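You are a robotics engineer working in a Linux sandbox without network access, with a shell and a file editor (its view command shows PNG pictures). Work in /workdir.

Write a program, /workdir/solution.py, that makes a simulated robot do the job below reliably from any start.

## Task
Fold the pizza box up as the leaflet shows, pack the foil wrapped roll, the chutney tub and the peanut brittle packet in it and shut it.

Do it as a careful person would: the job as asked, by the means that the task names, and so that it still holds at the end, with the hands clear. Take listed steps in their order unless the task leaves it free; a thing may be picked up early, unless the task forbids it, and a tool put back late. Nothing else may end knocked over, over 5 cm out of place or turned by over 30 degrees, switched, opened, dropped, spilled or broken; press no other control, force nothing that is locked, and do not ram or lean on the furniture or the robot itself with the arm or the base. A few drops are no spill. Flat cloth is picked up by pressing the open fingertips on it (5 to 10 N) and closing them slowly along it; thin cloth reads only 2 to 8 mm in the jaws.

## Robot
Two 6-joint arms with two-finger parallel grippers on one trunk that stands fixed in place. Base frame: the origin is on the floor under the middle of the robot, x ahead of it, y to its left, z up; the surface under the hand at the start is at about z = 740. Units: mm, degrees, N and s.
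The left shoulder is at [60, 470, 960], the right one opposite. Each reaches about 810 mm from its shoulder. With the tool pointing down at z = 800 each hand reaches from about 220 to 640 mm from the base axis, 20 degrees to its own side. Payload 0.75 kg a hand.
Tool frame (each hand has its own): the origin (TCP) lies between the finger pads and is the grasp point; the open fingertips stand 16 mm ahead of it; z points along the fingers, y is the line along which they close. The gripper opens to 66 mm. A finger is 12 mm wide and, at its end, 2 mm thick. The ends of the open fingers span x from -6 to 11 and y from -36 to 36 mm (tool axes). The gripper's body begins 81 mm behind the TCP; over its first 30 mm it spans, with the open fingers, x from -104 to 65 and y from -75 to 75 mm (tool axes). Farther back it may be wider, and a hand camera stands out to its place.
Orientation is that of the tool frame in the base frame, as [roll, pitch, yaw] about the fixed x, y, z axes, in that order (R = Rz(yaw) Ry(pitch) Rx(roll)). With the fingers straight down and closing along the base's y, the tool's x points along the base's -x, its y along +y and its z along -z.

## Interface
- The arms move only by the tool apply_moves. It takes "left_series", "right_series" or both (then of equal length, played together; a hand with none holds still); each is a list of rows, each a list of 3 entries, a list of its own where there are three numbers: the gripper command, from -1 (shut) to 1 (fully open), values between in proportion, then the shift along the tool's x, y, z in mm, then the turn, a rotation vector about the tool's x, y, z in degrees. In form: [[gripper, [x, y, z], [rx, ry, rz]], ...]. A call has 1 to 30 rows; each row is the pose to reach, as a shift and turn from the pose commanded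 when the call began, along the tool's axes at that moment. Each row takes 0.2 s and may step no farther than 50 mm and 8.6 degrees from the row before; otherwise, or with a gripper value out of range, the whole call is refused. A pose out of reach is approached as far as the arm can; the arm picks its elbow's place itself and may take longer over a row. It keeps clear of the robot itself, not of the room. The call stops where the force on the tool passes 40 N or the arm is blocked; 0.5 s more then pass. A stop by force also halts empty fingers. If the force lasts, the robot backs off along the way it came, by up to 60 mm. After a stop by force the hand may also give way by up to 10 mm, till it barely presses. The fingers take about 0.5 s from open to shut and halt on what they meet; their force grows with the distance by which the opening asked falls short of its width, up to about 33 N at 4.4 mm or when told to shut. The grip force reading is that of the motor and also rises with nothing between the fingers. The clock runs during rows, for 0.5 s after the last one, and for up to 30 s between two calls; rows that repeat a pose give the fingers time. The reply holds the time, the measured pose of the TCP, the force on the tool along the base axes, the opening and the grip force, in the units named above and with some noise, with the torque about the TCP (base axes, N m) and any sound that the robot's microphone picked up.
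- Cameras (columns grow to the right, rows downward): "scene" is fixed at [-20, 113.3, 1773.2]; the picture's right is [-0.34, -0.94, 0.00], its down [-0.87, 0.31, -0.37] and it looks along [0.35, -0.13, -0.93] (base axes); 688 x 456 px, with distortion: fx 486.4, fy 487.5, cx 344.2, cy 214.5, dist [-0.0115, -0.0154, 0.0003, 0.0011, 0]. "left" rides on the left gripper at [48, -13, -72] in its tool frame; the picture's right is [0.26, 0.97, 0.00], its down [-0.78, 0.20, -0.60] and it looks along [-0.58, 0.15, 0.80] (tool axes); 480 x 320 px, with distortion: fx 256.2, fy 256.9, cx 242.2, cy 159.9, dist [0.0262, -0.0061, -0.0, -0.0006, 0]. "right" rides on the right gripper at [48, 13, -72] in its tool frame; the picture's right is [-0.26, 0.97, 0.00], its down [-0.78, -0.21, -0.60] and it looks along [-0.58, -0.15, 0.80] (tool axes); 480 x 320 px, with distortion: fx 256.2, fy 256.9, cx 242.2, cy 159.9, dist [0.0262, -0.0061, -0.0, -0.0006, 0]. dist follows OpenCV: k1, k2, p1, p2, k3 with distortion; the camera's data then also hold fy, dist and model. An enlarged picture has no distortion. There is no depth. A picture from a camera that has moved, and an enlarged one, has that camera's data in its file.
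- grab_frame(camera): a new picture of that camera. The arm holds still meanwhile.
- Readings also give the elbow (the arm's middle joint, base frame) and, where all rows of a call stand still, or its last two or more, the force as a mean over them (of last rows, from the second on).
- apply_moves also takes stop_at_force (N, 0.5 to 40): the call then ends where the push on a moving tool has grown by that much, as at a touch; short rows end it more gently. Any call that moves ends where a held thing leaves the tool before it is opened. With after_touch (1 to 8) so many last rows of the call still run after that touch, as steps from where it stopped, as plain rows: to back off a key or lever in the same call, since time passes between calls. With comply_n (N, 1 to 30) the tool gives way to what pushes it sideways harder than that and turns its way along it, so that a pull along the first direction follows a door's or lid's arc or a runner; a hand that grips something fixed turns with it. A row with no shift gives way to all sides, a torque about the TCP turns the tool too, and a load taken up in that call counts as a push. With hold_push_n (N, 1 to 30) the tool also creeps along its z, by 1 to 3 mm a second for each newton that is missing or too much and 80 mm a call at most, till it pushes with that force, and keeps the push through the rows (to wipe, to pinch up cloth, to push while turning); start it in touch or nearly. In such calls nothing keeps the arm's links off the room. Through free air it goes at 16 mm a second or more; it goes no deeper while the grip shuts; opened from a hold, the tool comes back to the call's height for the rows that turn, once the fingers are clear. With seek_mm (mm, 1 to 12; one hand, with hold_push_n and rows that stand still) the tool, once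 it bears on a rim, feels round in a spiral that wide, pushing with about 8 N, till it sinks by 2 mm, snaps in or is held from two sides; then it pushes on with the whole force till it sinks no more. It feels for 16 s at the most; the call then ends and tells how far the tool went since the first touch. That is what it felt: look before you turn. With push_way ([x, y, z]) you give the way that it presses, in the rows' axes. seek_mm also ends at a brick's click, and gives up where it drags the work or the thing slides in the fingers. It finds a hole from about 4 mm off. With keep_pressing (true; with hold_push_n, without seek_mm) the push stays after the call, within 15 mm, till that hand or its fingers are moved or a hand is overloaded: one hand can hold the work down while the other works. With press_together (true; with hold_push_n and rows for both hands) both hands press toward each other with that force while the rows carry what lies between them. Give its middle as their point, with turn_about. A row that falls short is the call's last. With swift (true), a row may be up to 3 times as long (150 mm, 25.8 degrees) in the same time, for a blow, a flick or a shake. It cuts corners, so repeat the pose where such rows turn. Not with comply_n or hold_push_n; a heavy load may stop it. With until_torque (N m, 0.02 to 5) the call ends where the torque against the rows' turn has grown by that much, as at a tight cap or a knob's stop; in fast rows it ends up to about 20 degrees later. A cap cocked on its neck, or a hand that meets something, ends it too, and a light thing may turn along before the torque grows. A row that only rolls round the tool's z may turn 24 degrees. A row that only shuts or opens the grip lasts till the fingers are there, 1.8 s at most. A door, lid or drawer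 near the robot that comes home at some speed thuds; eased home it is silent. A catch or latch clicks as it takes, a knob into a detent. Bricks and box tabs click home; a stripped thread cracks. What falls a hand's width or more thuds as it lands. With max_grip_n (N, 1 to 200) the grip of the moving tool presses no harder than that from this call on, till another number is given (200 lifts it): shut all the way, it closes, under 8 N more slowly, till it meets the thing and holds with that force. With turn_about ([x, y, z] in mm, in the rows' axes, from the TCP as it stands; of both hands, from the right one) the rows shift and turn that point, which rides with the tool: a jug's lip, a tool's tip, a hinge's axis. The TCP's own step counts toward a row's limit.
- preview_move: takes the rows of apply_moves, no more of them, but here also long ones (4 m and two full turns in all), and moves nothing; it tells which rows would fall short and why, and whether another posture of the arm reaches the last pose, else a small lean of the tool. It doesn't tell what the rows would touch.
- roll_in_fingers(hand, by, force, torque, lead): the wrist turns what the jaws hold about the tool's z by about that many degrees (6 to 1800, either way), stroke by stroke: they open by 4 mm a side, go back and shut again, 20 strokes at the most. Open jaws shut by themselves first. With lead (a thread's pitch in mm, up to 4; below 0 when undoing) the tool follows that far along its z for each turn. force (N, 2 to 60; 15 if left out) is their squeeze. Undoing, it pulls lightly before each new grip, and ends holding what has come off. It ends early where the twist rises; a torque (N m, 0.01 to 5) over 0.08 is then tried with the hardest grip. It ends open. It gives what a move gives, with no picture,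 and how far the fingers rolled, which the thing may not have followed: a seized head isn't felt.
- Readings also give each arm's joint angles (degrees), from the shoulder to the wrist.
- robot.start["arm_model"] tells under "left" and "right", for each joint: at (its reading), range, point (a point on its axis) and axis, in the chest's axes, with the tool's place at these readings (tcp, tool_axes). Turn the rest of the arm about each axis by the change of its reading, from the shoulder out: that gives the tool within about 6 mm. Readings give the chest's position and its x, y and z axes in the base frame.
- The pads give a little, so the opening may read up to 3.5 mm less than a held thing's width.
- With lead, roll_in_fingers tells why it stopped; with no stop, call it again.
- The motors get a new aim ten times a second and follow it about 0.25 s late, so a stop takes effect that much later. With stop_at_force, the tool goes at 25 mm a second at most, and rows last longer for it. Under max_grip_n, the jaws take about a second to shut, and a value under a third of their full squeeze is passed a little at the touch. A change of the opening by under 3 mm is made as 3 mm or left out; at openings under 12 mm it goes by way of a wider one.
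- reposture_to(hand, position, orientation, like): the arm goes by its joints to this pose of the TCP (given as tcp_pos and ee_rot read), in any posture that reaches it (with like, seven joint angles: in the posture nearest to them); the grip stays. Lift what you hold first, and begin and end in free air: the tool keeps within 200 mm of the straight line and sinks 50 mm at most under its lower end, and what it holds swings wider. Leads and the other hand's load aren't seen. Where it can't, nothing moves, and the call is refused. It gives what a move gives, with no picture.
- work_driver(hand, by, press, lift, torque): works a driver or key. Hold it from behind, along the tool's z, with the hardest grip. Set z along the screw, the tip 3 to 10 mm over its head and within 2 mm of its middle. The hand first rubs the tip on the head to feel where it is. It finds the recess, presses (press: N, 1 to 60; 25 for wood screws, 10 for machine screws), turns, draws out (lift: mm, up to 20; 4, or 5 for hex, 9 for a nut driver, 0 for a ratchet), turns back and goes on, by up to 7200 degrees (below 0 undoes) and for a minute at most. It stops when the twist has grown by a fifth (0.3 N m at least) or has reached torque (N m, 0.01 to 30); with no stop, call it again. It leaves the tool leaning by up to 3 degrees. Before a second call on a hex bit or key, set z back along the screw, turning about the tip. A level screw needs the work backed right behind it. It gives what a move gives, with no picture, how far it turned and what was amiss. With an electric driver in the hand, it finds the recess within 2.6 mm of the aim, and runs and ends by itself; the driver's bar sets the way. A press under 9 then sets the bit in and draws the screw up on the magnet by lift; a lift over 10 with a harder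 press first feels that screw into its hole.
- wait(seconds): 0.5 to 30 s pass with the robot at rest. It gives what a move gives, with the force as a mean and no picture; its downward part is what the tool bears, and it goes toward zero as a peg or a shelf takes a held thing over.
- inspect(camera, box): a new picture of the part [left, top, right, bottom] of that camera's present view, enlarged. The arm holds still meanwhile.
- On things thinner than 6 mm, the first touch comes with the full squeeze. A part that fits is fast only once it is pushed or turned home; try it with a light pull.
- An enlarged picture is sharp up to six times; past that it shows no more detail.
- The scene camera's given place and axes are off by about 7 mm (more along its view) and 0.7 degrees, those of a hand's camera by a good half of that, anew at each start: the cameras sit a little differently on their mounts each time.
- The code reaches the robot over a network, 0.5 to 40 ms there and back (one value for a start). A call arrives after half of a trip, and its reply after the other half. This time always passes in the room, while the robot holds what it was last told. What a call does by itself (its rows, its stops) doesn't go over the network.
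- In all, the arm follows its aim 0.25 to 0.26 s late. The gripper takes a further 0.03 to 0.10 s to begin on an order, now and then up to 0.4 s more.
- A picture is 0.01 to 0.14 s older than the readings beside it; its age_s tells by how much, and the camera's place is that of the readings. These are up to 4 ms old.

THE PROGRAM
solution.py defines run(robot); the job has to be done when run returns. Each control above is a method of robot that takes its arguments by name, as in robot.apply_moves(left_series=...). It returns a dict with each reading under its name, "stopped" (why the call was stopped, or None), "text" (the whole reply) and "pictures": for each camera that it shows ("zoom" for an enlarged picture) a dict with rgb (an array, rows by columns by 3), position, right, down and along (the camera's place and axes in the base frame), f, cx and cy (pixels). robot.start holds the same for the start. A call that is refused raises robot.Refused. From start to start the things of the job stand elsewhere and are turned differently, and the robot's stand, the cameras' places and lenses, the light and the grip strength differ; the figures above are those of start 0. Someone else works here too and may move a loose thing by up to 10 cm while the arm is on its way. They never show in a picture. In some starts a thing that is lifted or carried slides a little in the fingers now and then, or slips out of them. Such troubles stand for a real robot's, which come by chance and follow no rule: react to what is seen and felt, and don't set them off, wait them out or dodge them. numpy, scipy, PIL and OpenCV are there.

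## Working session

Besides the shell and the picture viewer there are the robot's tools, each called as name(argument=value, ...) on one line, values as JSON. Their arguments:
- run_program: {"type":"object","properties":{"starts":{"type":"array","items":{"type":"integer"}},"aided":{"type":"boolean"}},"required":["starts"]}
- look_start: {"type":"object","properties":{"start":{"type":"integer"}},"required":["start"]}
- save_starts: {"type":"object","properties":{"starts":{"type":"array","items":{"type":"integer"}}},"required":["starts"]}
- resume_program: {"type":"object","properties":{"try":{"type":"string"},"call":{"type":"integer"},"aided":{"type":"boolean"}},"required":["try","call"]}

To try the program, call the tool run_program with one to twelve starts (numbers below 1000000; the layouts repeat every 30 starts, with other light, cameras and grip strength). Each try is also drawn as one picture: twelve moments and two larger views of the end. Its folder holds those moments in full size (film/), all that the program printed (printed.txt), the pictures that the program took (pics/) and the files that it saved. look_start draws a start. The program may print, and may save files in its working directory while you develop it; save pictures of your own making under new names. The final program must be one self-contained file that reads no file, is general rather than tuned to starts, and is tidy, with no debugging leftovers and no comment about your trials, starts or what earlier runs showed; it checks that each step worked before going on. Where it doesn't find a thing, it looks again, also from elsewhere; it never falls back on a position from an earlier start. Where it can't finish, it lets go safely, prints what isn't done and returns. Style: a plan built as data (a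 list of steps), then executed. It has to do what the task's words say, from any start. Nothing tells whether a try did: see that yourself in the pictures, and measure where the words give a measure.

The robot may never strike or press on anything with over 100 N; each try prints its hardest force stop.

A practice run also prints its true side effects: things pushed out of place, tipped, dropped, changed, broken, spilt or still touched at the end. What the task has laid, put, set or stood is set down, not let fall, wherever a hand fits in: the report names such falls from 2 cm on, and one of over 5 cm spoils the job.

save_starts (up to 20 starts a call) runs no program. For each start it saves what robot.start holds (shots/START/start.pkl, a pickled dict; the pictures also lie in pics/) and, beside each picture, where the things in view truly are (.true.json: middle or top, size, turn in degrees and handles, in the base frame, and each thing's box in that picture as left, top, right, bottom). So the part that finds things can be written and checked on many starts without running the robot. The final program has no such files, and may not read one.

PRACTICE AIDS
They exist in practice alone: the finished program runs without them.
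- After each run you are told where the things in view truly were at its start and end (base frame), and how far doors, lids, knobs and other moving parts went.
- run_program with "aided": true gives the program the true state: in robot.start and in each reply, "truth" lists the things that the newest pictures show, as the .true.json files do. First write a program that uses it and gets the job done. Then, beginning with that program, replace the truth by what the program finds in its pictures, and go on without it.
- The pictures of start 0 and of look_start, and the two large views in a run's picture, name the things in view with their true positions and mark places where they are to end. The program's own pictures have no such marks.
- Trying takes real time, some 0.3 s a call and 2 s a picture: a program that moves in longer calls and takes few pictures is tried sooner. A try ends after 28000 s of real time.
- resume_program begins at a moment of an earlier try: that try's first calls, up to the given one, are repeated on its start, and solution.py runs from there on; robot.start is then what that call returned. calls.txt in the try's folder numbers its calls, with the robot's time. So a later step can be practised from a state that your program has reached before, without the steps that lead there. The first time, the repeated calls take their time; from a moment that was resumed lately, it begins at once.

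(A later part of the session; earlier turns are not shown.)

```bash
cd /workdir && cat src/c_motion.py src/dev.py exp.py
```

```text
# ---------------------------------------------------------------- the robot

# A waypoint: tool pose, jaw opening, push of the fingertips (N); None keeps what was.
To = namedtuple("To", "pose jaw push by_joints", defaults=(None, None, None, False))
FREE = np.zeros(3)
REST = {"left": pose((270, 500, 1000), DOWN), "right": pose((270, -560, 1000), DOWN)}
SIDE = {"left": 1, "right": -1}
OTHER = {"left": "right", "right": "left"}
HULL = np.array([(x, y, z) for xs, ys, zs in (((-20, 20), (-78, 78), (-72, -100)), ((58,), (-25, 25), (-68, -92)),
                                              ((-104,), (-22, 22), (-100, -150)))
                 for x in xs for y in ys for z in zs], float)      # corners of the gripper's body


def finger(R, point, width=0.0, which=0):
    """Tool pose that puts the inner end of one fingertip (which: +1, -1; 0 for the middle) at a point."""
    return pose(point - R @ (TIP + which * width / 2 * Y), R)


class Arm:
    """What one arm has been told."""

    def __init__(self, chain, q):
        self.chain, self.jaw = chain, JAW
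        self.restart(q)
        self.halted(q)

    def restart(self, q):
        """Go on from where the arm stands."""
        self.wanted, self.push, self.way, self.trim = q, FREE, np.zeros(6), np.zeros(6)
        self.aim = q - self.chain.lag(q, FREE)[0]

    def halted(self, q):
        """After a stop the robot commands what holds the arm where it is; that is known only roughly."""
        self.sent, self.rough = self.chain.forward(q - self.chain.lag(q, FREE)[0])[0], True

    def command(self, q, push):
        """The pose to ask for so that the joints come to q in spite of load and friction."""
        give, friction = self.chain.lag(q, push)
        self.way = np.clip(self.way + (q - give - self.aim) / 0.15, -1, 1)
        self.wanted, self.push, self.aim = q, push, q - give
        return self.chain.forward(self.aim + friction * self.way + self.trim)[0]


class Body:
    """The robot, driven in true coordinates."""

    def __init__(self, robot):
        self.robot, self.reply = robot, robot.start
        chest = np.array(robot.start["chest position"], float)
        self.chains = {h: Chain(robot.start["arm_model"][h], chest) for h in HANDS}
        self.arms = {h: Arm(self.chains[h], self.q(h)) for h in HANDS}
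        for hand in HANDS:
            self.confirm(hand)
        self.belief = Belief(self.chains)
        self.overview = View("scene", robot.start["pictures"]["scene"])
        self.leaflet, self.heard = np.zeros((0, 2)), ""

    def q(self, hand):
        return np.array(self.reply[hand + "_joint angles"], float)[Chain.USED]

    def read(self, hand):
        R = Rotation.from_euler("xyz", self.reply[hand + "_ee_rot"], degrees=True).as_matrix()
        return pose(self.reply[hand + "_tcp_pos"], R)

    def tool(self, hand):
        return self.belief.correction(hand, self.q(hand)) @ self.read(hand)

    def goal(self, hand):
        q = self.arms[hand].wanted
        return self.belief.correction(hand, q) @ self.chains[hand].forward(q)[0]

    def width(self, hand):
        return self.reply[hand + "_grip_width"]

    def posture(self, hand, goal):
        """Joint readings for a goal in the elbow-up posture, or None."""
        q = self.belief.joints_for(hand, goal, self.chains[hand].natural(goal))
        if q is not None:
            q[5] = (q[5] + 180) % 360 - 180
        return q

    def leaflet_foot(self, low, high):
        """The least x that the leaflet takes up between these y."""
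        x, y = self.leaflet.T
        return x[(y > low) & (y < high)].min(initial=1000.0)

    def roomy(self, goal):
        """Whether the gripper's body is clear of the table, the robot's own plate and the leaning leaflet."""
        return all(z > TABLE + 28 and (x > 188 or z > 842) and x < self.leaflet_foot(y - 30, y + 30) + (z - TABLE) / 2 - 10
                   for x, y, z in apply(goal, HULL))

    def can(self, hand, *goals):
        """Whether the hand can go through these poses."""
        if not all(map(self.roomy, goals)):
            return False
        q = self.posture(hand, goals[0])
        for goal in goals[1:]:
            if self.chains[hand].margin(q) > 4:
                q = self.belief.joints_for(hand, goal, q)
        return self.chains[hand].margin(q) > 4

    def rows(self, hand, path, pace):
        """Waypoints cut into steps of (joint readings, opening, push)."""
        arm, rows = self.arms[hand], []
        here, q, jaw, push = self.goal(hand), arm.wanted, arm.jaw, arm.push
        for to in path:
            goal, new_jaw, new_push = (old if new is None else new for old, new in zip((here, jaw, push), to))
            far, turn = gap(here, goal)
            far = max(far, np.linalg.norm(new_push - push))
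            if to.by_joints:
                arm.trim = np.zeros(6)
                end = self.posture(hand, goal)
                n = 1 if end is None else int(max(far / pace, np.abs(end - q).max() / 5, turn / 5)) + 1
                steps = [end] if end is None else list(np.linspace(q, end, n + 1)[1:])
            else:
                n, steps = int(max(far / pace, turn / min(6, pace / 2))) + 1, []
                for i in range(n):
                    steps.append(q if q is None else self.belief.joints_for(hand, blend(here, goal, (i + 1) / n), q))
                    q = steps[-1]
            if min(map(arm.chain.margin, steps)) < 0:
                raise Trouble(f"the {hand} hand cannot reach {goal[:3, 3].round()}")
            shares = np.arange(1, n + 1) / n
            rows += [(step, jaw + (new_jaw - jaw) * t, push + (new_push - push) * t) for step, t in zip(steps, shares)]
            here, q, jaw, push = goal, steps[-1], new_jaw, new_push
        return rows

    def move(self, paths, pace=30.0, carrying=False, **options):
        """Run the hands' waypoints together. Unless a thing is being carried, card that slips from between the
        fingers is no reason to stop."""
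        for h, path in paths.items():
            if path[0].by_joints and self.arms[h].rough:
                self.confirm(h)
        plans = {h: self.rows(h, path, pace) for h, path in paths.items()}
        watch(self, plans)
        still = {h: (arm.sent, arm.jaw) for h, arm in self.arms.items()}
        rows = []
        for i in range(max(map(len, plans.values()))):
            steps = {h: plan[min(i, len(plan) - 1)] for h, plan in plans.items()}
            rows.append({**still, **{h: (self.arms[h].command(q, push), jaw) for h, (q, jaw, push) in steps.items()}})
        hands, slips = list(plans), 0
        while rows:
            rows = self.in_small_steps(rows)
            done = self.send(hands, rows[:30], options)
            stopped = self.reply["stopped"]
            if stopped:
                hands, slips = HANDS, slips + 1
                for h, arm in self.arms.items():
                    arm.halted(self.q(h))
                if carrying or slips > 8 or "left the tool" not in stopped:
                    for h, arm in self.arms.items():
                        arm.restart(self.q(h))
                    raise Trouble(stopped.split(";")[0])
            rows = rows[done:]

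    def confirm(self, hand):
        """In free air, make the robot's commanded pose exactly the one on record."""
        arm = self.arms[hand]
        turn = Rotation.from_matrix(arm.sent[:3, :3]).as_euler("xyz", degrees=True)
        self.reply = self.robot.reposture_to(hand=hand, position=arm.sent[:3, 3].tolist(), orientation=turn.tolist(),
                                             like=self.reply[hand + "_joint angles"])
        arm.rough = False

    def in_small_steps(self, rows):
        last, steps = {h: arm.sent for h, arm in self.arms.items()}, []
        for row in rows:
            n = int(max(np.max(np.divide(gap(last[h], row[h][0]), (48, 8.3))) for h in HANDS)) + 1
            steps += [{h: (blend(last[h], row[h][0], (k + 1) / n), row[h][1]) for h in HANDS} for k in range(n)]
            last = {h: row[h][0] for h in HANDS}
        return steps

    def send(self, hands, rows, options):
        """One call of rows; gives how many of them were run."""
        series = {}
        for h in hands:
            arm, series[h + "_series"] = self.arms[h], []
            back = inv(arm.sent)
            for row in rows:
                arm.sent, arm.jaw = row[h]
                step = back @ arm.sent
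                grip = float(np.clip(2 * arm.jaw / JAW - 1, -1, 1))
                series[h + "_series"].append([grip, step[:3, 3].tolist(), np.degrees(rotvec(step[:3, :3])).tolist()])
        self.reply = self.robot.apply_moves(**series, **options)
        self.listen()
        short = re.search(r"\w+ hand out of reach.*", self.reply["text"])
        if short and not self.reply["stopped"]:
            self.reply["stopped"] = short[0]
        if not self.reply["stopped"]:
            return len(rows)
        row = re.search(r"row (\d+)", self.reply["stopped"])
        return int(row[1]) - 1 if row else len(rows) - 1

    def go(self, hand, *path, **options):
        self.move({hand: path}, **options)

    def listen(self):
        self.heard += " ".join(re.findall(r"heard:.*", self.reply["text"]))

    def dwell(self, seconds=6.0):
        self.reply = self.robot.wait(seconds=seconds)
        self.listen()

    def reach(self, hand, to, grip=10):
        """Come down to a waypoint from above, with the grip limited to so many N from now on."""
        high = pose(max(0, TABLE + 160 - to.pose[2, 3]) * Z) @ to.pose
        self.go(hand, To(high, to.jaw, FREE, True), pace=45, max_grip_n=grip)
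        self.go(hand, to)

    def rest(self, *hands):
        """Take the hands up and out of the scene camera's view of the table."""
        paths = {}
        for hand in hands:
            here = self.goal(hand)
            if gap(here, REST[hand])[0] > 30:
                up = pose(max(0, TABLE + 150 - here[2, 3]) * vec(0, 0.5 * SIDE[hand], 1)) @ here
                paths[hand] = To(up, None, FREE), To(REST[hand], JAW, FREE, True)
        if paths:
            self.move(paths, pace=45)

    def view_from(self, hand, target, R, nearest=200):
        """A picture of a point by a hand's camera, with these tool axes, from as near as the hand can get; or None."""
        for distance in range(nearest, 460, 30):
            goal = pose(target - R @ (vec(48, 0, -72) + distance * vec(-0.42, 0, 0.91)), R)
            if goal[2, 3] > TABLE + 95 and self.can(hand, goal):
                self.reach(hand, To(goal, JAW))
                return self.picture(hand)
        return None

    def settle(self, hand, within=1.2):
        """Work against friction until the hand stands at its goal."""
        arm = self.arms[hand]
        for _ in range(3):
            if np.linalg.norm(apply(self.tool(hand), TIP) - apply(self.goal(hand), TIP)) < within:
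                break
            miss = np.clip(arm.wanted - self.q(hand), -1.5, 1.5)
            arm.trim = np.clip(arm.trim + 0.8 * miss, -0.8, 0.8)
            arm.way = np.where(np.abs(miss) > 0.15, np.sign(miss), arm.way)
            self.go(hand, To())

    def picture(self, camera):
        view = View(camera, self.robot.grab_frame(camera=camera)["pictures"][camera])
        if camera != "scene":
            view.q, view.width = self.q(camera), self.width(camera)
        return view

    def enlarged(self, points, margin=10):
        """An enlarged scene picture that holds these points."""
        uv = self.overview.pixels(apply(inv(self.belief.eye(self.overview)), points))
        size = self.overview.rgb.shape[1::-1]
        box = np.r_[np.clip(uv.min(0) - margin, 0, np.subtract(size, 40)), np.clip(uv.max(0) + margin, 40, size)]
        return View("scene", self.robot.inspect(camera="scene", box=[int(b) for b in box])["pictures"]["zoom"])

# ---- dev helpers
import pickle, os
np.set_printoptions(precision=1,suppress=True,linewidth=200)
TN={'right side':'near side','left side':'far side','front wall':'front','wall top':'top','inner wall':'inner','back wall':'back','lid':'lid','right front ear':'near front ear','left front ear':'far front ear','right back ear':'near back ear','left back ear':'far back ear','left lid wing':'far wing','right lid wing':'near wing','lid flap':'flap'}
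def short(n): return ''.join(w[0] for w in n.split()) if ' ' in n else n
def truth(r):
    t=r.get('truth'); t=t['things'] if isinstance(t,dict) else t
    return {o['name']:o for o in t or []}
LASTA={}; DEV={}
def tru(r):
    T=truth(r); s=''
    if 'pizza box' in T: b=T['pizza box']; s=f"{I(b['centre'])} {(b['yaw'])%360-180:.0f} t{b['tilt']} "
    if s==LASTA.get('box'): s=''
    else: LASTA['box']=s
    for k,v in TN.items():
        if 'pizza box '+k in T and abs(T['pizza box '+k]['now']-LASTA.get(v,0))>1.5: LASTA[v]=T['pizza box '+k]['now']; s+=f"{short(v)}={LASTA[v]:.0f} "
    return s
def LOG(*a):
    with open('log.txt','a') as f: print(*a,file=f)
class Rec:
    def __init__(s,robot): s.robot=robot; s.start=robot.start; s.Refused=robot.Refused; s.calls=[]; s.n=0; s.time=0; s.seen={}
    def __getattr__(s,name):
        def f(**kw):
            r=getattr(s.robot,name)(**kw); s.n+=1; s.time=r.get('time_s') or s.time
            if r.get('truth'): s.seen=truth(r)
            s.calls.append((name,kw,{k:v for k,v in r.items() if k!='pictures'}))
            if r.get('stopped'): LOG('STOP',s.n,r['stopped'][:110])
            extra=[l for l in r['text'].split('\n') if not l.startswith(('left_','right_','chest','time_s','taken','left joints','right joints')) and 'times; it has' not in l and not l.startswith('stop')]
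            if extra: LOG('TEXT',s.n,extra)
            return r
        return f
def est(b):
    x=b.belief.x[Belief.BOX]; return f"est {x[:3]} {np.degrees(x[5]):.1f} "+' '.join(f"{short(k)}={v:.0f}~{b.belief.doubt(k):.0f}" for k,v in b.belief.angles.items() if abs(v)>1)
def overlay(belief,view,k=1):
    im=cv2.resize(view.rgb[...,::-1],None,fx=k,fy=k,interpolation=cv2.INTER_CUBIC); M=inv(belief.eye(view))@belief.box
    for (n,v),T in zip(PANELS.items(),panel_poses(belief.angles).values()):
        for poly in [v[3]]+(SLOTS if n=='floor' else []):
            poly=np.array(poly); P=np.vstack([np.linspace(a,b,12) for a,b in zip(poly,np.roll(poly,-1,0))])
            Q=apply(M@T,np.c_[P,np.full(len(P),CARD)]); ok=(Q[:,2]>10)&(np.linalg.norm(Q[:,:2],axis=1)<1.5*Q[:,2]); uv=(view.pixels(Q)+.5)*k-.5
            for i in range(0,len(P)-1):
                if ok[i] and ok[i+1]: cv2.line(im,tuple((uv[i]*16).astype(int).tolist()),tuple((uv[i+1]*16).astype(int).tolist()),(0,255,0),1,cv2.LINE_AA,4)
    return im
def pack_(o):
    if type(o).__name__ in KL: return ('@',type(o).__name__,pack_({k:v for k,v in o.__dict__.items() if k not in('robot','smooth','tones','tint','outline')}))
    if isinstance(o,dict): return {k:pack_(v) for k,v in o.items() if k!='pictures'}
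    return o
def unpack_(o):
    if isinstance(o,tuple) and len(o)==3 and isinstance(o[0],str) and o[0]=='@': c=globals()[o[1]]; x=c.__new__(c); x.__dict__.update(unpack_(o[2])); return review(x) if o[1]=='View' else x
    if isinstance(o,dict): return {k:unpack_(v) for k,v in o.items()}
    return o
KL=('Body','Folder','Worker','Packer','Arm','Chain','Belief','View')
def save(b,name):
    pickle.dump((pack_(b),b.robot.n),open(name+'.pkl','wb')); LOG('saved',name,'at call',b.robot.n)
def load(robot,path,cls=None):
    d,n=pickle.load(open('/workdir/runs/'+path+'.pkl','rb')); b=unpack_(d); b.robot=robot; robot.n=n
    if cls: b.__class__=cls
    for a in b.arms.values(): a.rough=getattr(a,'rough',False)
    return b
def review(v):
    pic=dict(rgb=v.rgb,f=v.f,fy=v.K[1,1],cx=v.K[0,2],cy=v.K[1,2],dist=v.dist,right=v.given[:3,0],down=v.given[:3,1],along=v.given[:3,2],position=v.given[:3,3])
    w=View(v.camera,pic); w.q,w.width=v.q,v.width; return w
class Enough(Exception): pass
def run(robot):
    r=Rec(robot); import time; t=time.time()
    try: main(r)
    except Enough: LOG('enough')
    except Exception:
        import traceback; LOG('\n'.join(l for l in traceback.format_exc().split('\n') if l.startswith('  File') or not l.startswith(' ')))
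    LOG('END sim',r.time,'real %.0f cpu %.0f'%(time.time()-t,time.process_time()))
    pickle.dump(r.calls,open('calls.pkl','wb'))
def job(robot,first=0,last=99,state=None):
    w=load(robot,state,Worker) if state else Worker(robot)
    for i,step in enumerate(PLAN):
        if first<=i<=last:
            t=attempt(w,step)
            if t: LOG('FAILED',step.what,t); print('FAILED',step.what); return w
    LOG('DONE'); return w
def begin(b,step):
    i=PLAN.index(step); n=DEV.setdefault('try',{}); n[i]=n.get(i,0)+1
    LOG(f'== {i}.{n[i]} {step.what} (call {b.robot.n}, {b.robot.time:.0f}s)'); pickle.dump((pack_(b),b.robot.n),open(f's{i}'+(f'_{n[i]}' if n[i]>1 else '')+'.pkl','wb'))
    if n[i]>DEV.get('most',9): raise Enough
def troubled(b,e): LOG('TROUBLE',b.robot.n,str(e)[:150])
def verr(b):
    T=b.robot.seen; bel=b.belief; x=bel.x[bel.BOX]; s=f'{I(x[:2])},{np.degrees(x[5]):.0f}'
    if 'pizza box' in T: o=T['pizza box']; s+=f" e{I(x[:2]-o['centre'][:2])},{np.degrees(x[5])-(o['yaw']%360-180):.0f}"
    for k,v in TN.items():
        t=T.get('pizza box '+k,{}).get('now'); a=bel.angles[v]; old=DEV.get('a'+v,(0,0))
        if abs(a-old[0])>2 or t is not None and abs(t-old[1])>2: DEV['a'+v]=(a,old[1] if t is None else t); s+=f" {short(v)}={a:.0f}"+('' if t is None else f'/{t:.0f}')
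    return s
def dump(b,name,**k):
    if DEV.get('dump',1): pickle.dump(pack_(dict(k,chains=b.chains,truth=b.robot.seen,after=(b.belief.x,b.belief.P))),open(f'{name}{b.robot.n}.pkl','wb'))
def looked(b,views,before,guesses,results):
    LOG(b.robot.n,'look',' '.join('/'.join('%.0f'%(100*f) for f in r[1]) for r in results),verr(b)); dump(b,'look',views=dict(enumerate(views)),before=before,guesses=guesses)
def calibrated(b,view,before,fit):
    bel=b.belief; h=view.camera; rel=lambda: apply(inv(bel.box)@b.tool(h),TIP); p=rel(); x=bel.x; bel.x=before[0]; d=p-rel(); bel.x=x
    LOG(b.robot.n,'cal',h[0],'%.2f'%fit,I(p),'d',d); dump(b,'cal',views={0:view},before=before)
def spotted(b,item,view,where,seen):
    o=b.robot.seen.get(item.name); yaw=lambda P: np.degrees(np.arctan2(P[1,0],P[0,0]))
    LOG(b.robot.n,'spot',item.name[0],I(where[:2,3]),None if seen is None else f'd{I((seen-where)[:2,3])},{(yaw(seen)-yaw(where)+90)%180-90:.0f}',o and f"true {I(o['centre'])}"); dump(b,'spot',views={0:view},where=where)
def I(v): return ','.join(str(int(round(x))) for x in v)
def tips(b,h,tag=''):
    if not DEV.get('tips',1): return
    B=inv(b.belief.box); T=B@b.tool(h); w=b.width(h)
    LOG(b.robot.n,tag,h[0],I(apply(T,TIP+w/2*Y)),I(apply(T,TIP-w/2*Y)),'e',I(apply(T,TIP)-apply(B@b.goal(h),TIP)),'w',w,b.reply[h+'_grip_force'],'|',tru(b.reply))
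def _boxpts(x0,x1,y0,y1,z0,z1,st=9):
    g=[np.linspace(a,b,max(2,int(abs(b-a)/st)+1)) for a,b in((x0,x1),(y0,y1),(z0,z1))]
    P=np.array(np.meshgrid(*g)).reshape(3,-1).T
    return P[(np.isin(P[:,0],(x0,x1)))|(np.isin(P[:,1],(y0,y1)))|(np.isin(P[:,2],(z0,z1)))]
_HB=np.vstack([_boxpts(-20,20,-78,78,-100,-72),_boxpts(20,60,-25,25,-92,-66),_boxpts(-104,-40,-22,22,-150,-100),_boxpts(-35,35,-35,35,-200,-100)])
def hand_pts(T,w):
    F=[]
    for z in np.arange(16,-73,-8):
        hx=np.interp(z,(-45,16),(27,5)); t=np.interp(z,(-45,16),(21,2.5))
        F+=[(x+2.5*(z>0),s*(w/2+y),z) for s in(1,-1) for x in(-hx,0,hx) for y in(0,t)]
    return apply(T,np.vstack([F,_HB]))
def arm_pts(b,h,q,w):
    T,pts,_=b.chains[h].forward(q); C=b.belief.correction(h,q)
    return hand_pts(C@T,w),np.linspace(pts[2],pts[4],14)
def clearance(b,st):
    (a,fa),(c,fc)=[arm_pts(b,h,*st[h]) for h in HANDS]; ta=cKDTree(a)
    return min(ta.query(c)[0].min(),ta.query(fc)[0].min()-30,cKDTree(c).query(fa)[0].min()-30)
def watch(b,plans):
    if not DEV.get('watch',1): return
    n=max(map(len,plans.values())); worst=(99,0)
    for i in sorted(set(range(0,n,2))|{n-1}):
        st={h:(a.wanted,a.jaw) for h,a in b.arms.items()}
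        st.update({h:p[min(i,len(p)-1)][:2] for h,p in plans.items()})
        if np.linalg.norm(b.chains['left'].forward(st['left'][0])[0][:3,3]-b.chains['right'].forward(st['right'][0])[0][:3,3])<330: worst=min(worst,(clearance(b,st),i))
    if worst[0]<28: LOG('   CLEAR',b.robot.n+1,'%.0f at %d/%d'%(*worst,n))

def main(robot):
    DEV['most']=2
    job(robot,0,6)
```

```bash
cd /workdir && cat src/d_fold.py
```

```text
# ---------------------------------------------------------------- folding

def polar(angle, radius=1.0):
    """Point on a panel folded by this angle, in its crease's frame."""
    return vec(0, radius * np.cos(np.radians(angle)), radius * np.sin(np.radians(angle)))


def leaning(hand, lean, camera_out=True):
    """Tool axes in the box frame: jaws across the box, the hand leaning to its own side."""
    side = SIDE[hand] * Y
    return aim(-Z - side * np.tan(np.radians(lean)), side if camera_out else -side)


# Starting a flat panel: where along its crease, its depth, the side of the hand's camera, how far behind the crease
# the pinning fingertip stands, the hand's lean, its least tilt, and the angle at which a finger gets under the edge.
Edge = namedtuple("Edge", "hand station length camera stance lean tilt enough")
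EDGES = {
    "near side": Edge("right", 0, 50.5, -Y, 9, 0, 18, 10),
    "far side": Edge("right", -40, 50.5, -Y, 9, 0, 18, 10),
    "inner": Edge("left", 0, 47.7, -X, 2, -25, 38, 14),
    "near wing": Edge("right", -240, 42.6, -Y, 9, 0, 18, 11),
    "far wing": Edge("right", -240, 42.6, -Y, 9, 0, 18, 11),
    "flap": Edge("right", 0, 43, -X, 9, 0, 18, 12),
}
# Folding it over: how the left hand pins the box (spot, lean, opening), where and with which tool axes the right one
# pushes, to what angle and how hard, and the angle to which the card then springs back.
Fold = namedtuple("Fold", "pin station axes end force rest")
FOLDS = {
    "near side": Fold(((15, 45), 45, 60), -15, leaning("right", 35), 146, 16, 83),
    "far side": Fold(((-15, 45), 45, 60), -15, leaning("right", 35), 146, 16, 83),
    "near wing": Fold(((15, -190), 40, 44), -252, leaning("right", 35), 158, 8, 89),
    "far wing": Fold(((-15, -190), 40, 44), -252, leaning("right", 35), 158, 8, 89),
    "flap": Fold(((0, -185), 40, 44), 0, spin(X, 30) @ DOWN, 104, 4, 60),
}
LEVEL = -2.4      # tilt of the jaws at which the outer fingertip is just off the table


class Folder(Body):
    """Strokes of the fingers on the box, at the pose and the crease angles that it is believed to have."""

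    def crease(self, name, station):
        """Frame at a point of a crease: x along it, y out to the unfolded panel's edge, z the way the panel rises."""
        parent, point, axis, _ = PANELS[name]
        local = pose(vec(*point, CARD / 2) + station * np.abs(axis), np.c_[axis, np.cross(Z, axis), Z])
        return self.belief.box @ panel_poses(self.belief.angles)[parent] @ local

    def raised(self, hand, *shift):
        return To(pose(self.belief.box[:3, :3] @ shift) @ self.goal(hand))

    def pin(self, hand, spot, lean, opening=60.0, force=24.0):
        """Press the box onto the table with both fingertips."""
        R, B = leaning(hand, lean, lean > 42), self.belief.box
        self.reach(hand, To(B @ finger(R, vec(*spot, 14)), opening))
        self.go(hand, To(B @ finger(R, vec(*spot, 6))), To(push=-force * Z), pace=6)
        tips(self, hand, 'pin')

    def unpin(self, hand):
        self.go(hand, To(push=FREE), self.raised(hand, 0, 0, 10), pace=8)
        self.go(hand, self.raised(hand, 0, 0, 80))

    def drag(self, hand, target):
        """Slide the box over the table under the fingertips."""
        B = self.belief.box
        spot = np.clip(290 - B[0, 3], 0, 45), 0
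        self.pin(hand, spot, 20, JAW, 12)
        held = inv(B) @ self.goal(hand)
        way = unit((target @ held - B @ held)[:3, 3])
        self.go(hand, To(push=4 * way - 12 * Z), To(target @ held), To(push=-12 * Z), pace=10)
        tips(self, hand, 'dragged')
        self.unpin(hand)
        self.belief.put(target)

    def slide_by_front(self, hand, target):
        """Take the box by its finished front wall and slide it to a pose."""
        B, grip = self.belief.box, finger(DOWN, vec(0, 83.2, 30))
        self.reach(hand, To(B @ grip, 34), 20)
        self.settle(hand)
        self.go(hand, To(jaw=0), To(), To())
        self.go(hand, To(target @ grip), pace=12)
        self.settle(hand)
        self.go(hand, To(jaw=34), To(), To(target @ pose(60 * Z) @ grip))
        self.belief.put(target)

    def lift_edge(self, name):
        """Pin the card behind a crease with one fingertip, grip the flat panel's edge with the other and tilt the
        hand, so that the edge stays raised."""
        hand, station, length, camera, stance, lean, least, _ = EDGES[name]
        rest, F = max(0.0, self.belief.angles[name]), self.crease(name, station)
        side, outward = np.sign(F[:3, 0] @ camera), F[:3, 1]
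        R = spin(Y, -side * lean) @ aim(-Z, side * X)

        def at(tilt, jaw, height=0.0):
            return F @ finger(spin(X, tilt) @ R, vec(0, -stance, height + CARD / 2), jaw, -np.sign(R[1, 1]))

        def span(tilt):
            rise = np.sin(np.radians(rest - LEVEL)) + stance / length * np.sin(np.radians(tilt - LEVEL))
            return length * np.sqrt(1 - rise ** 2) + stance * np.cos(np.radians(tilt))

        def slant():
            across = self.tool(hand)[:3, 1]
            return np.degrees(np.arcsin(across[2] * np.sign(across @ outward)))

        def stage(tilt, squeeze=7.0):
            jaw = span(tilt) + slack
            return To(at(tilt, jaw), min(jaw - squeeze, JAW))

        level, slack, snug = LEVEL, 0.0, span(LEVEL)
        wide = min(JAW, snug + 7)
        self.reach(hand, To(at(level, wide, 8), wide))
        self.settle(hand)
        self.go(hand, To(at(level, wide)), To(push=-7 * Z), pace=6)
        self.go(hand, To(at(level, snug), snug), To(), To(push=-22 * Z - 3 * outward), pace=6)
        for _ in range(3):
            if abs(slant() - LEVEL) < 0.35:
                break
            level -= slant() - LEVEL
            self.go(hand, To(at(level, snug)))
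        self.go(hand, stage(level, 10), To(), To())
        tips(self, hand, f'grip {snug:.1f}')
        slack = np.clip(self.width(hand) - snug, -5, 2)
        top = max(least, np.interp(rest, (0, 5, 12), (18, 27, 36)))
        self.go(hand, stage(top / 2), stage(top), *[To()] * 5, pace=8)
        tips(self, hand, f'{top:.0f} {span(top) + slack:.1f}')
        self.go(hand, stage(top / 2), stage(top / 2, -5), To(push=FREE), pace=10)
        self.go(hand, self.raised(hand, 0, 0, 10), self.raised(hand, 0, 0, 75))

    def press_over(self, hand, name):
        """Fold a raised panel past upright with one finger and let the crease set."""
        (_, station, R, end, force, _), length = FOLDS[name], EDGES[name].length
        F = self.crease(name, station)
        R = spin(X, -4) @ F[:3, :3].T @ self.belief.box[:3, :3] @ R
        outer, start = np.sign(R[1, 1]), self.belief.angles[name]
        lowest, face = 0.5 + 5 * abs(R[2, 0]), min(90, np.degrees(np.arctan2(-R[2, 2], -R[1, 2])))

        def at(angle, out=0.0, up=0.0):
            edge, jaw = polar(angle, length), np.interp(angle, (50, 90), (JAW, 36))
            tip = polar(angle, length - 11)
            if angle < face:
                tip = edge - polar(face, np.clip((edge[2] - lowest) / polar(face)[2], 0, 11))
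            tip += polar(angle - 90, CARD / 2) + out * Y + polar(face, up)
            push = np.interp(angle, (40, 70), (-7, 0)) * Y
            push += polar(angle + 90, np.interp(angle, (40, end - 20, end), (0, min(5, force), force)))
            return To(F @ finger(R, tip, jaw, outer), jaw, F[:3, :3] @ push * (out == 0))

        self.reach(hand, at(start, 7, 50))
        self.go(hand, at(start, 7, 8))
        self.settle(hand)
        self.go(hand, at(start, 7), at(start), To(), pace=4)
        tips(self, hand, 'start')
        self.go(hand, *[at(angle) for angle in np.arange(end, start, -6)[::-1]], pace=8)
        self.dwell()
        tips(self, hand, 'over')
        free = min(80, FOLDS[name].rest)
        self.go(hand, *[at(angle) for angle in np.linspace(end, free, 5)], at(free, 6, 45), pace=14)

    def fold_ear(self, hand, s):
        """The outer finger turns an ear in, low down; the inner one takes over and the jaws pinch it to its wall."""
        e, B, R = SIDE[hand], self.belief.box, leaning(hand, 25)
        root = apply(panel_poses(self.belief.angles)[SIDES[s] + " side"], (s * 94, e * 83.2, CARD / 2))

        def at(outer, inner, out, up=0.0):
            return To(B @ finger(R, root + vec(-s * (outer + inner) / 2, e * out, up)), inner - outer)

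        self.reach(hand, at(-15, 35, 33))
        self.go(hand, at(10, 60, 34), at(25, 75, 26), at(31, 78, 12), at(29, 78, -6), at(19, 34, -6), pace=7)
        self.go(hand, at(18, 33, 12), at(-22, 33, 12), pace=4)
        tips(self, hand, 'swap')
        self.go(hand, at(-23, 38, -8), at(-22, 35, -28), at(-3, 25, -30), pace=7)
        self.dwell()
        tips(self, hand, 'pinch')
        self.go(hand, at(-20, 44, -25), at(-20, 44, 8), at(-20, 44, 8, 60), pace=14)

    def across_front(self, outer, tilt, jaw=JAW, push=FREE):
        """Waypoint with the jaws across the front wall: the outer fingertip at this y and z, the hand leaning out."""
        B = self.belief.box
        return To(B @ finger(spin(X, -tilt) @ DOWN, vec(25, *outer), jaw, 1), jaw, B[:3, :3] @ push)

    def on_front(self, angle, radius, jaw=JAW, force=0.0):
        point = vec(0, 86.5, CARD / 2) + polar(angle, radius) + polar(angle - 90, CARD / 2)
        return self.across_front(point[1:], 45, jaw, polar(angle + 90, force))

    def curl_front(self, hand):
        """Lift the front wall by its inner wall, then curl that over, so that both stay bent."""
        def at(y, z):
            return self.across_front((y, z), 30)

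        def bent(front, inner):
            return at(*apply(panel_poses(dict(front=front, top=10, inner=inner))["inner"], (0, 184, 0))[1:])

        self.reach(hand, at(202, 14))
        self.settle(hand)
        self.go(hand, at(202, 5), at(181, 5), at(178, 20), pace=6)
        tips(self, hand, 'under')
        stages = (15, 30), (28, 42), (38, 55), (36, 80), (28, 105), (18, 125), (10, 140), (4, 152)
        self.go(hand, *[bent(*a) for a in stages], To(push=-6 * Z), pace=5)
        self.dwell()
        tips(self, hand, 'curl')
        self.go(hand, bent(15, 115), bent(15, 70), at(165, 70), pace=8)

    def raise_front(self, hand):
        """Wedge a finger under the front wall and stand it up against the ears."""
        at = self.across_front
        self.reach(hand, at((158, 12), 45))
        self.settle(hand)
        self.go(hand, at((158, 3), 45), at((132, 3), 45), pace=5)
        tips(self, hand, 'under')
        self.go(hand, *[self.on_front(angle, 40, force=4) for angle in (20, 45, 65, 92)], pace=6)
        self.dwell(4)
        tips(self, hand, 'up')
        self.go(hand, self.on_front(65, 42), self.on_front(35, 48), pace=10)
        self.go(hand, self.raised(hand, 0, 40, 50))

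    def hold_sides(self, hand):
        """Lay the fingers on the back ears and press: that stands both side walls upright and pins the box."""
        R, B = leaning(hand, 55, False), self.belief.box
        self.reach(hand, To(B @ finger(R, vec(0, -60, 62)), JAW))
        self.settle(hand)
        self.go(hand, To(B @ finger(R, vec(0, -60, 45))), To(push=-12 * Z), pace=5)
        self.go(hand, To(jaw=58), To(jaw=52), To(jaw=46), To(push=-20 * Z), pace=5)
        tips(self, hand, 'hold')

    def roll_front(self, hand):
        """One finger holds the front wall upright; the other turns the inner wall down over the ears."""
        def spanning(top, inner, height, down):
            outer = vec(0, 87.9, height)
            across = outer - apply(panel_poses(dict(front=90, top=top, inner=inner))["inner"], (0, 181, 0))
            tilt = np.degrees(np.arctan2(-across[2], across[1]))
            return self.across_front(outer[1:], tilt, np.linalg.norm(across), vec(0, -3, -down))

        start = self.on_front(35, 48)
        self.reach(hand, start._replace(pose=pose((0, 40, 50)) @ start.pose), 200)
        self.go(hand, start, pace=15)
        self.go(hand, self.on_front(55, 47), self.on_front(72, 43, force=2), self.on_front(90, 38, force=3),
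                self.on_front(90, 38, jaw=48, force=3), pace=5)
        tips(self, hand, 'up')
        for stage in ((3, 85, 36, 0), (5, 102, 33, 1), (8, 120, 29, 3), (12, 138, 24, 5), (25, 140, 20, 6)):
            self.go(hand, spanning(*stage), pace=5)
            tips(self, hand, stage)
        self.go(hand, self.across_front((87.9, 18), 0, 12, -6 * Z), To(self.across_front((87.9, 18), 0, 9).pose, 0),
                To(), To())
        self.dwell(4)
        tips(self, hand, 'shut')

    def press_rim(self, hand):
        """Press the rim of the double wall, which the other hand spans, until the tabs click into the floor."""
        B, R = self.belief.box, aim(vec(0.45, 0.2, -1), -Y)

        def at(y, z, force=0.0):
            return To(B @ finger(R, vec(-55, y, z)), 0, -force * Z)

        self.go(hand, To(B @ finger(R, vec(-60, 10, 110)), 0, FREE, True), at(81, 80), at(81, 66))
        self.heard = ""
        for y in (81, 78, 84):
            self.go(hand, at(y, 66), pace=6)
            self.settle(hand)
            self.go(hand, at(y, 57), at(y, 56, 10), pace=4)
            tips(self, hand, 'touch')
            self.go(OTHER[hand], To(jaw=10), To(), To(), To())
            force = 18
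            while force < 40 and np.linalg.norm(self.reply[hand + "_contact_force"]) < 33:
                self.go(hand, at(y, 54, force), *[To()] * 5, pace=4)
                tips(self, hand, force)
                force += 5
            self.dwell(4)
            tips(self, hand, 'pressed')
            self.go(hand, at(y, 56), at(y, 70), pace=8)
            if self.heard.count("click") >= 2:
                break
            self.go(OTHER[hand], To(jaw=0), To(), To(), To())
        self.go(hand, self.raised(hand, 0, -90, 25))

    def hold_rim(self, hand):
        """Lay the fingers on the front wall's rim and press."""
        R, B = leaning(hand, 55, False), self.belief.box
        self.reach(hand, To(B @ finger(R, vec(0, 76, 66)), 56))
        self.settle(hand)
        self.go(hand, To(B @ finger(R, vec(0, 76, 56))), To(push=-20 * Z), pace=5)
        tips(self, hand, 'rim')

    def lift_lid(self, hand):
        """Take the flat lid by a wing and swing it up with the back wall, so that it stays off the table."""
        B, grip = self.belief.box, finger(leaning(hand, 40, False), vec(-77, -222, 27))

        def at(angle):
            return To(B @ panel_poses(dict(back=angle))["lid"] @ grip)

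        self.reach(hand, To(B @ grip @ pose(-55 * Z), 26))
        self.go(hand, at(0))
        self.settle(hand)
        self.go(hand, To(jaw=0), To(), To())
        tips(self, hand, 'wing')
        self.go(hand, *[at(angle) for angle in np.linspace(0, 60, 7)], pace=12)
        self.dwell()
        tips(self, hand, 'up')
        self.go(hand, at(45), at(30), To(jaw=26), To(), To(), pace=12)
        self.go(hand, To(self.goal(hand) @ pose(-55 * Z)))

    def on_lid(self, hand, back, lid, station=-283.0, off=3.0):
        """Waypoint with both fingertips on the outside of the lid."""
        B, T = self.belief.box, panel_poses(dict(back=back, lid=lid))["lid"]
        R = leaning(hand, np.interp(back + lid, (20, 60), (50, 60)), False)
        return To(B @ finger(R, apply(T, (0, station, -off))), 50)

    def push_lid(self, hand, stages):
        """Get behind the open lid and push it through these stages of back wall angle, lid angle and station."""
        back, lid = self.belief.angles["back"], self.belief.angles["lid"]
        self.reach(hand, self.on_lid(hand, back, lid, -355, 0 if back + lid < 40 else 40))
        self.go(hand, self.on_lid(hand, back, lid, -335, 22), self.on_lid(hand, back, lid, off=22), pace=12)
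        self.go(hand, *[self.on_lid(hand, *stage) for stage in stages if stage[0] + stage[1] > back + lid + 10], pace=10)
        tips(self, hand, 'pushed')

    def tucking(self, lid, flap, down=28.0, above=0.0):
        """Waypoint with one fingertip on the lid and the other on its flap."""
        B, poses = self.belief.box, panel_poses(dict(back=90, lid=lid, flap=flap))
        front = apply(poses["flap"], (0, -300 - down, 0))
        across = front - apply(poses["lid"], (0, -270, 0))
        R, jaw = spin(X, np.degrees(np.arctan2(across[2], across[1]))) @ DOWN, np.linalg.norm(across)
        return To(B @ finger(R, front + above * Z, jaw, 1), jaw)

    def tuck_flap(self):
        """The left hand takes the lowered lid over and tucks its flap in while the right one backs the box."""
        B, flap, R = self.belief.box, self.belief.angles["flap"], leaning("right", 50, False)
        self.go("left", self.tucking(64, flap, above=40)._replace(by_joints=True), self.tucking(64, flap, above=8),
                max_grip_n=20)
        self.go("left", self.tucking(68, flap), pace=6)
        tips(self, 'left', 'take')
        self.go("right", self.raised("right", 0, -90, 10), To(B @ finger(R, vec(0, -115, 44)), 50))
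        self.go("right", To(B @ finger(R, vec(0, -91, 44))), pace=6)
        for stage in ((70, 75), (71, 92), (72, 112), (76, 108, 26), (80, 104, 22)):
            self.go("left", self.tucking(*stage), pace=5)
            tips(self, 'left', stage)
        self.go("left", To(B @ finger(DOWN, vec(0, 35, 76), 50, -1), 50), To(B @ finger(DOWN, vec(0, 35, 56), 50, -1)),
                To(push=-8 * Z), pace=5)
        self.dwell()
        tips(self, 'left', 'press')
        self.go("right", self.raised("right", 0, -60, 20))
        self.unpin("left")
```

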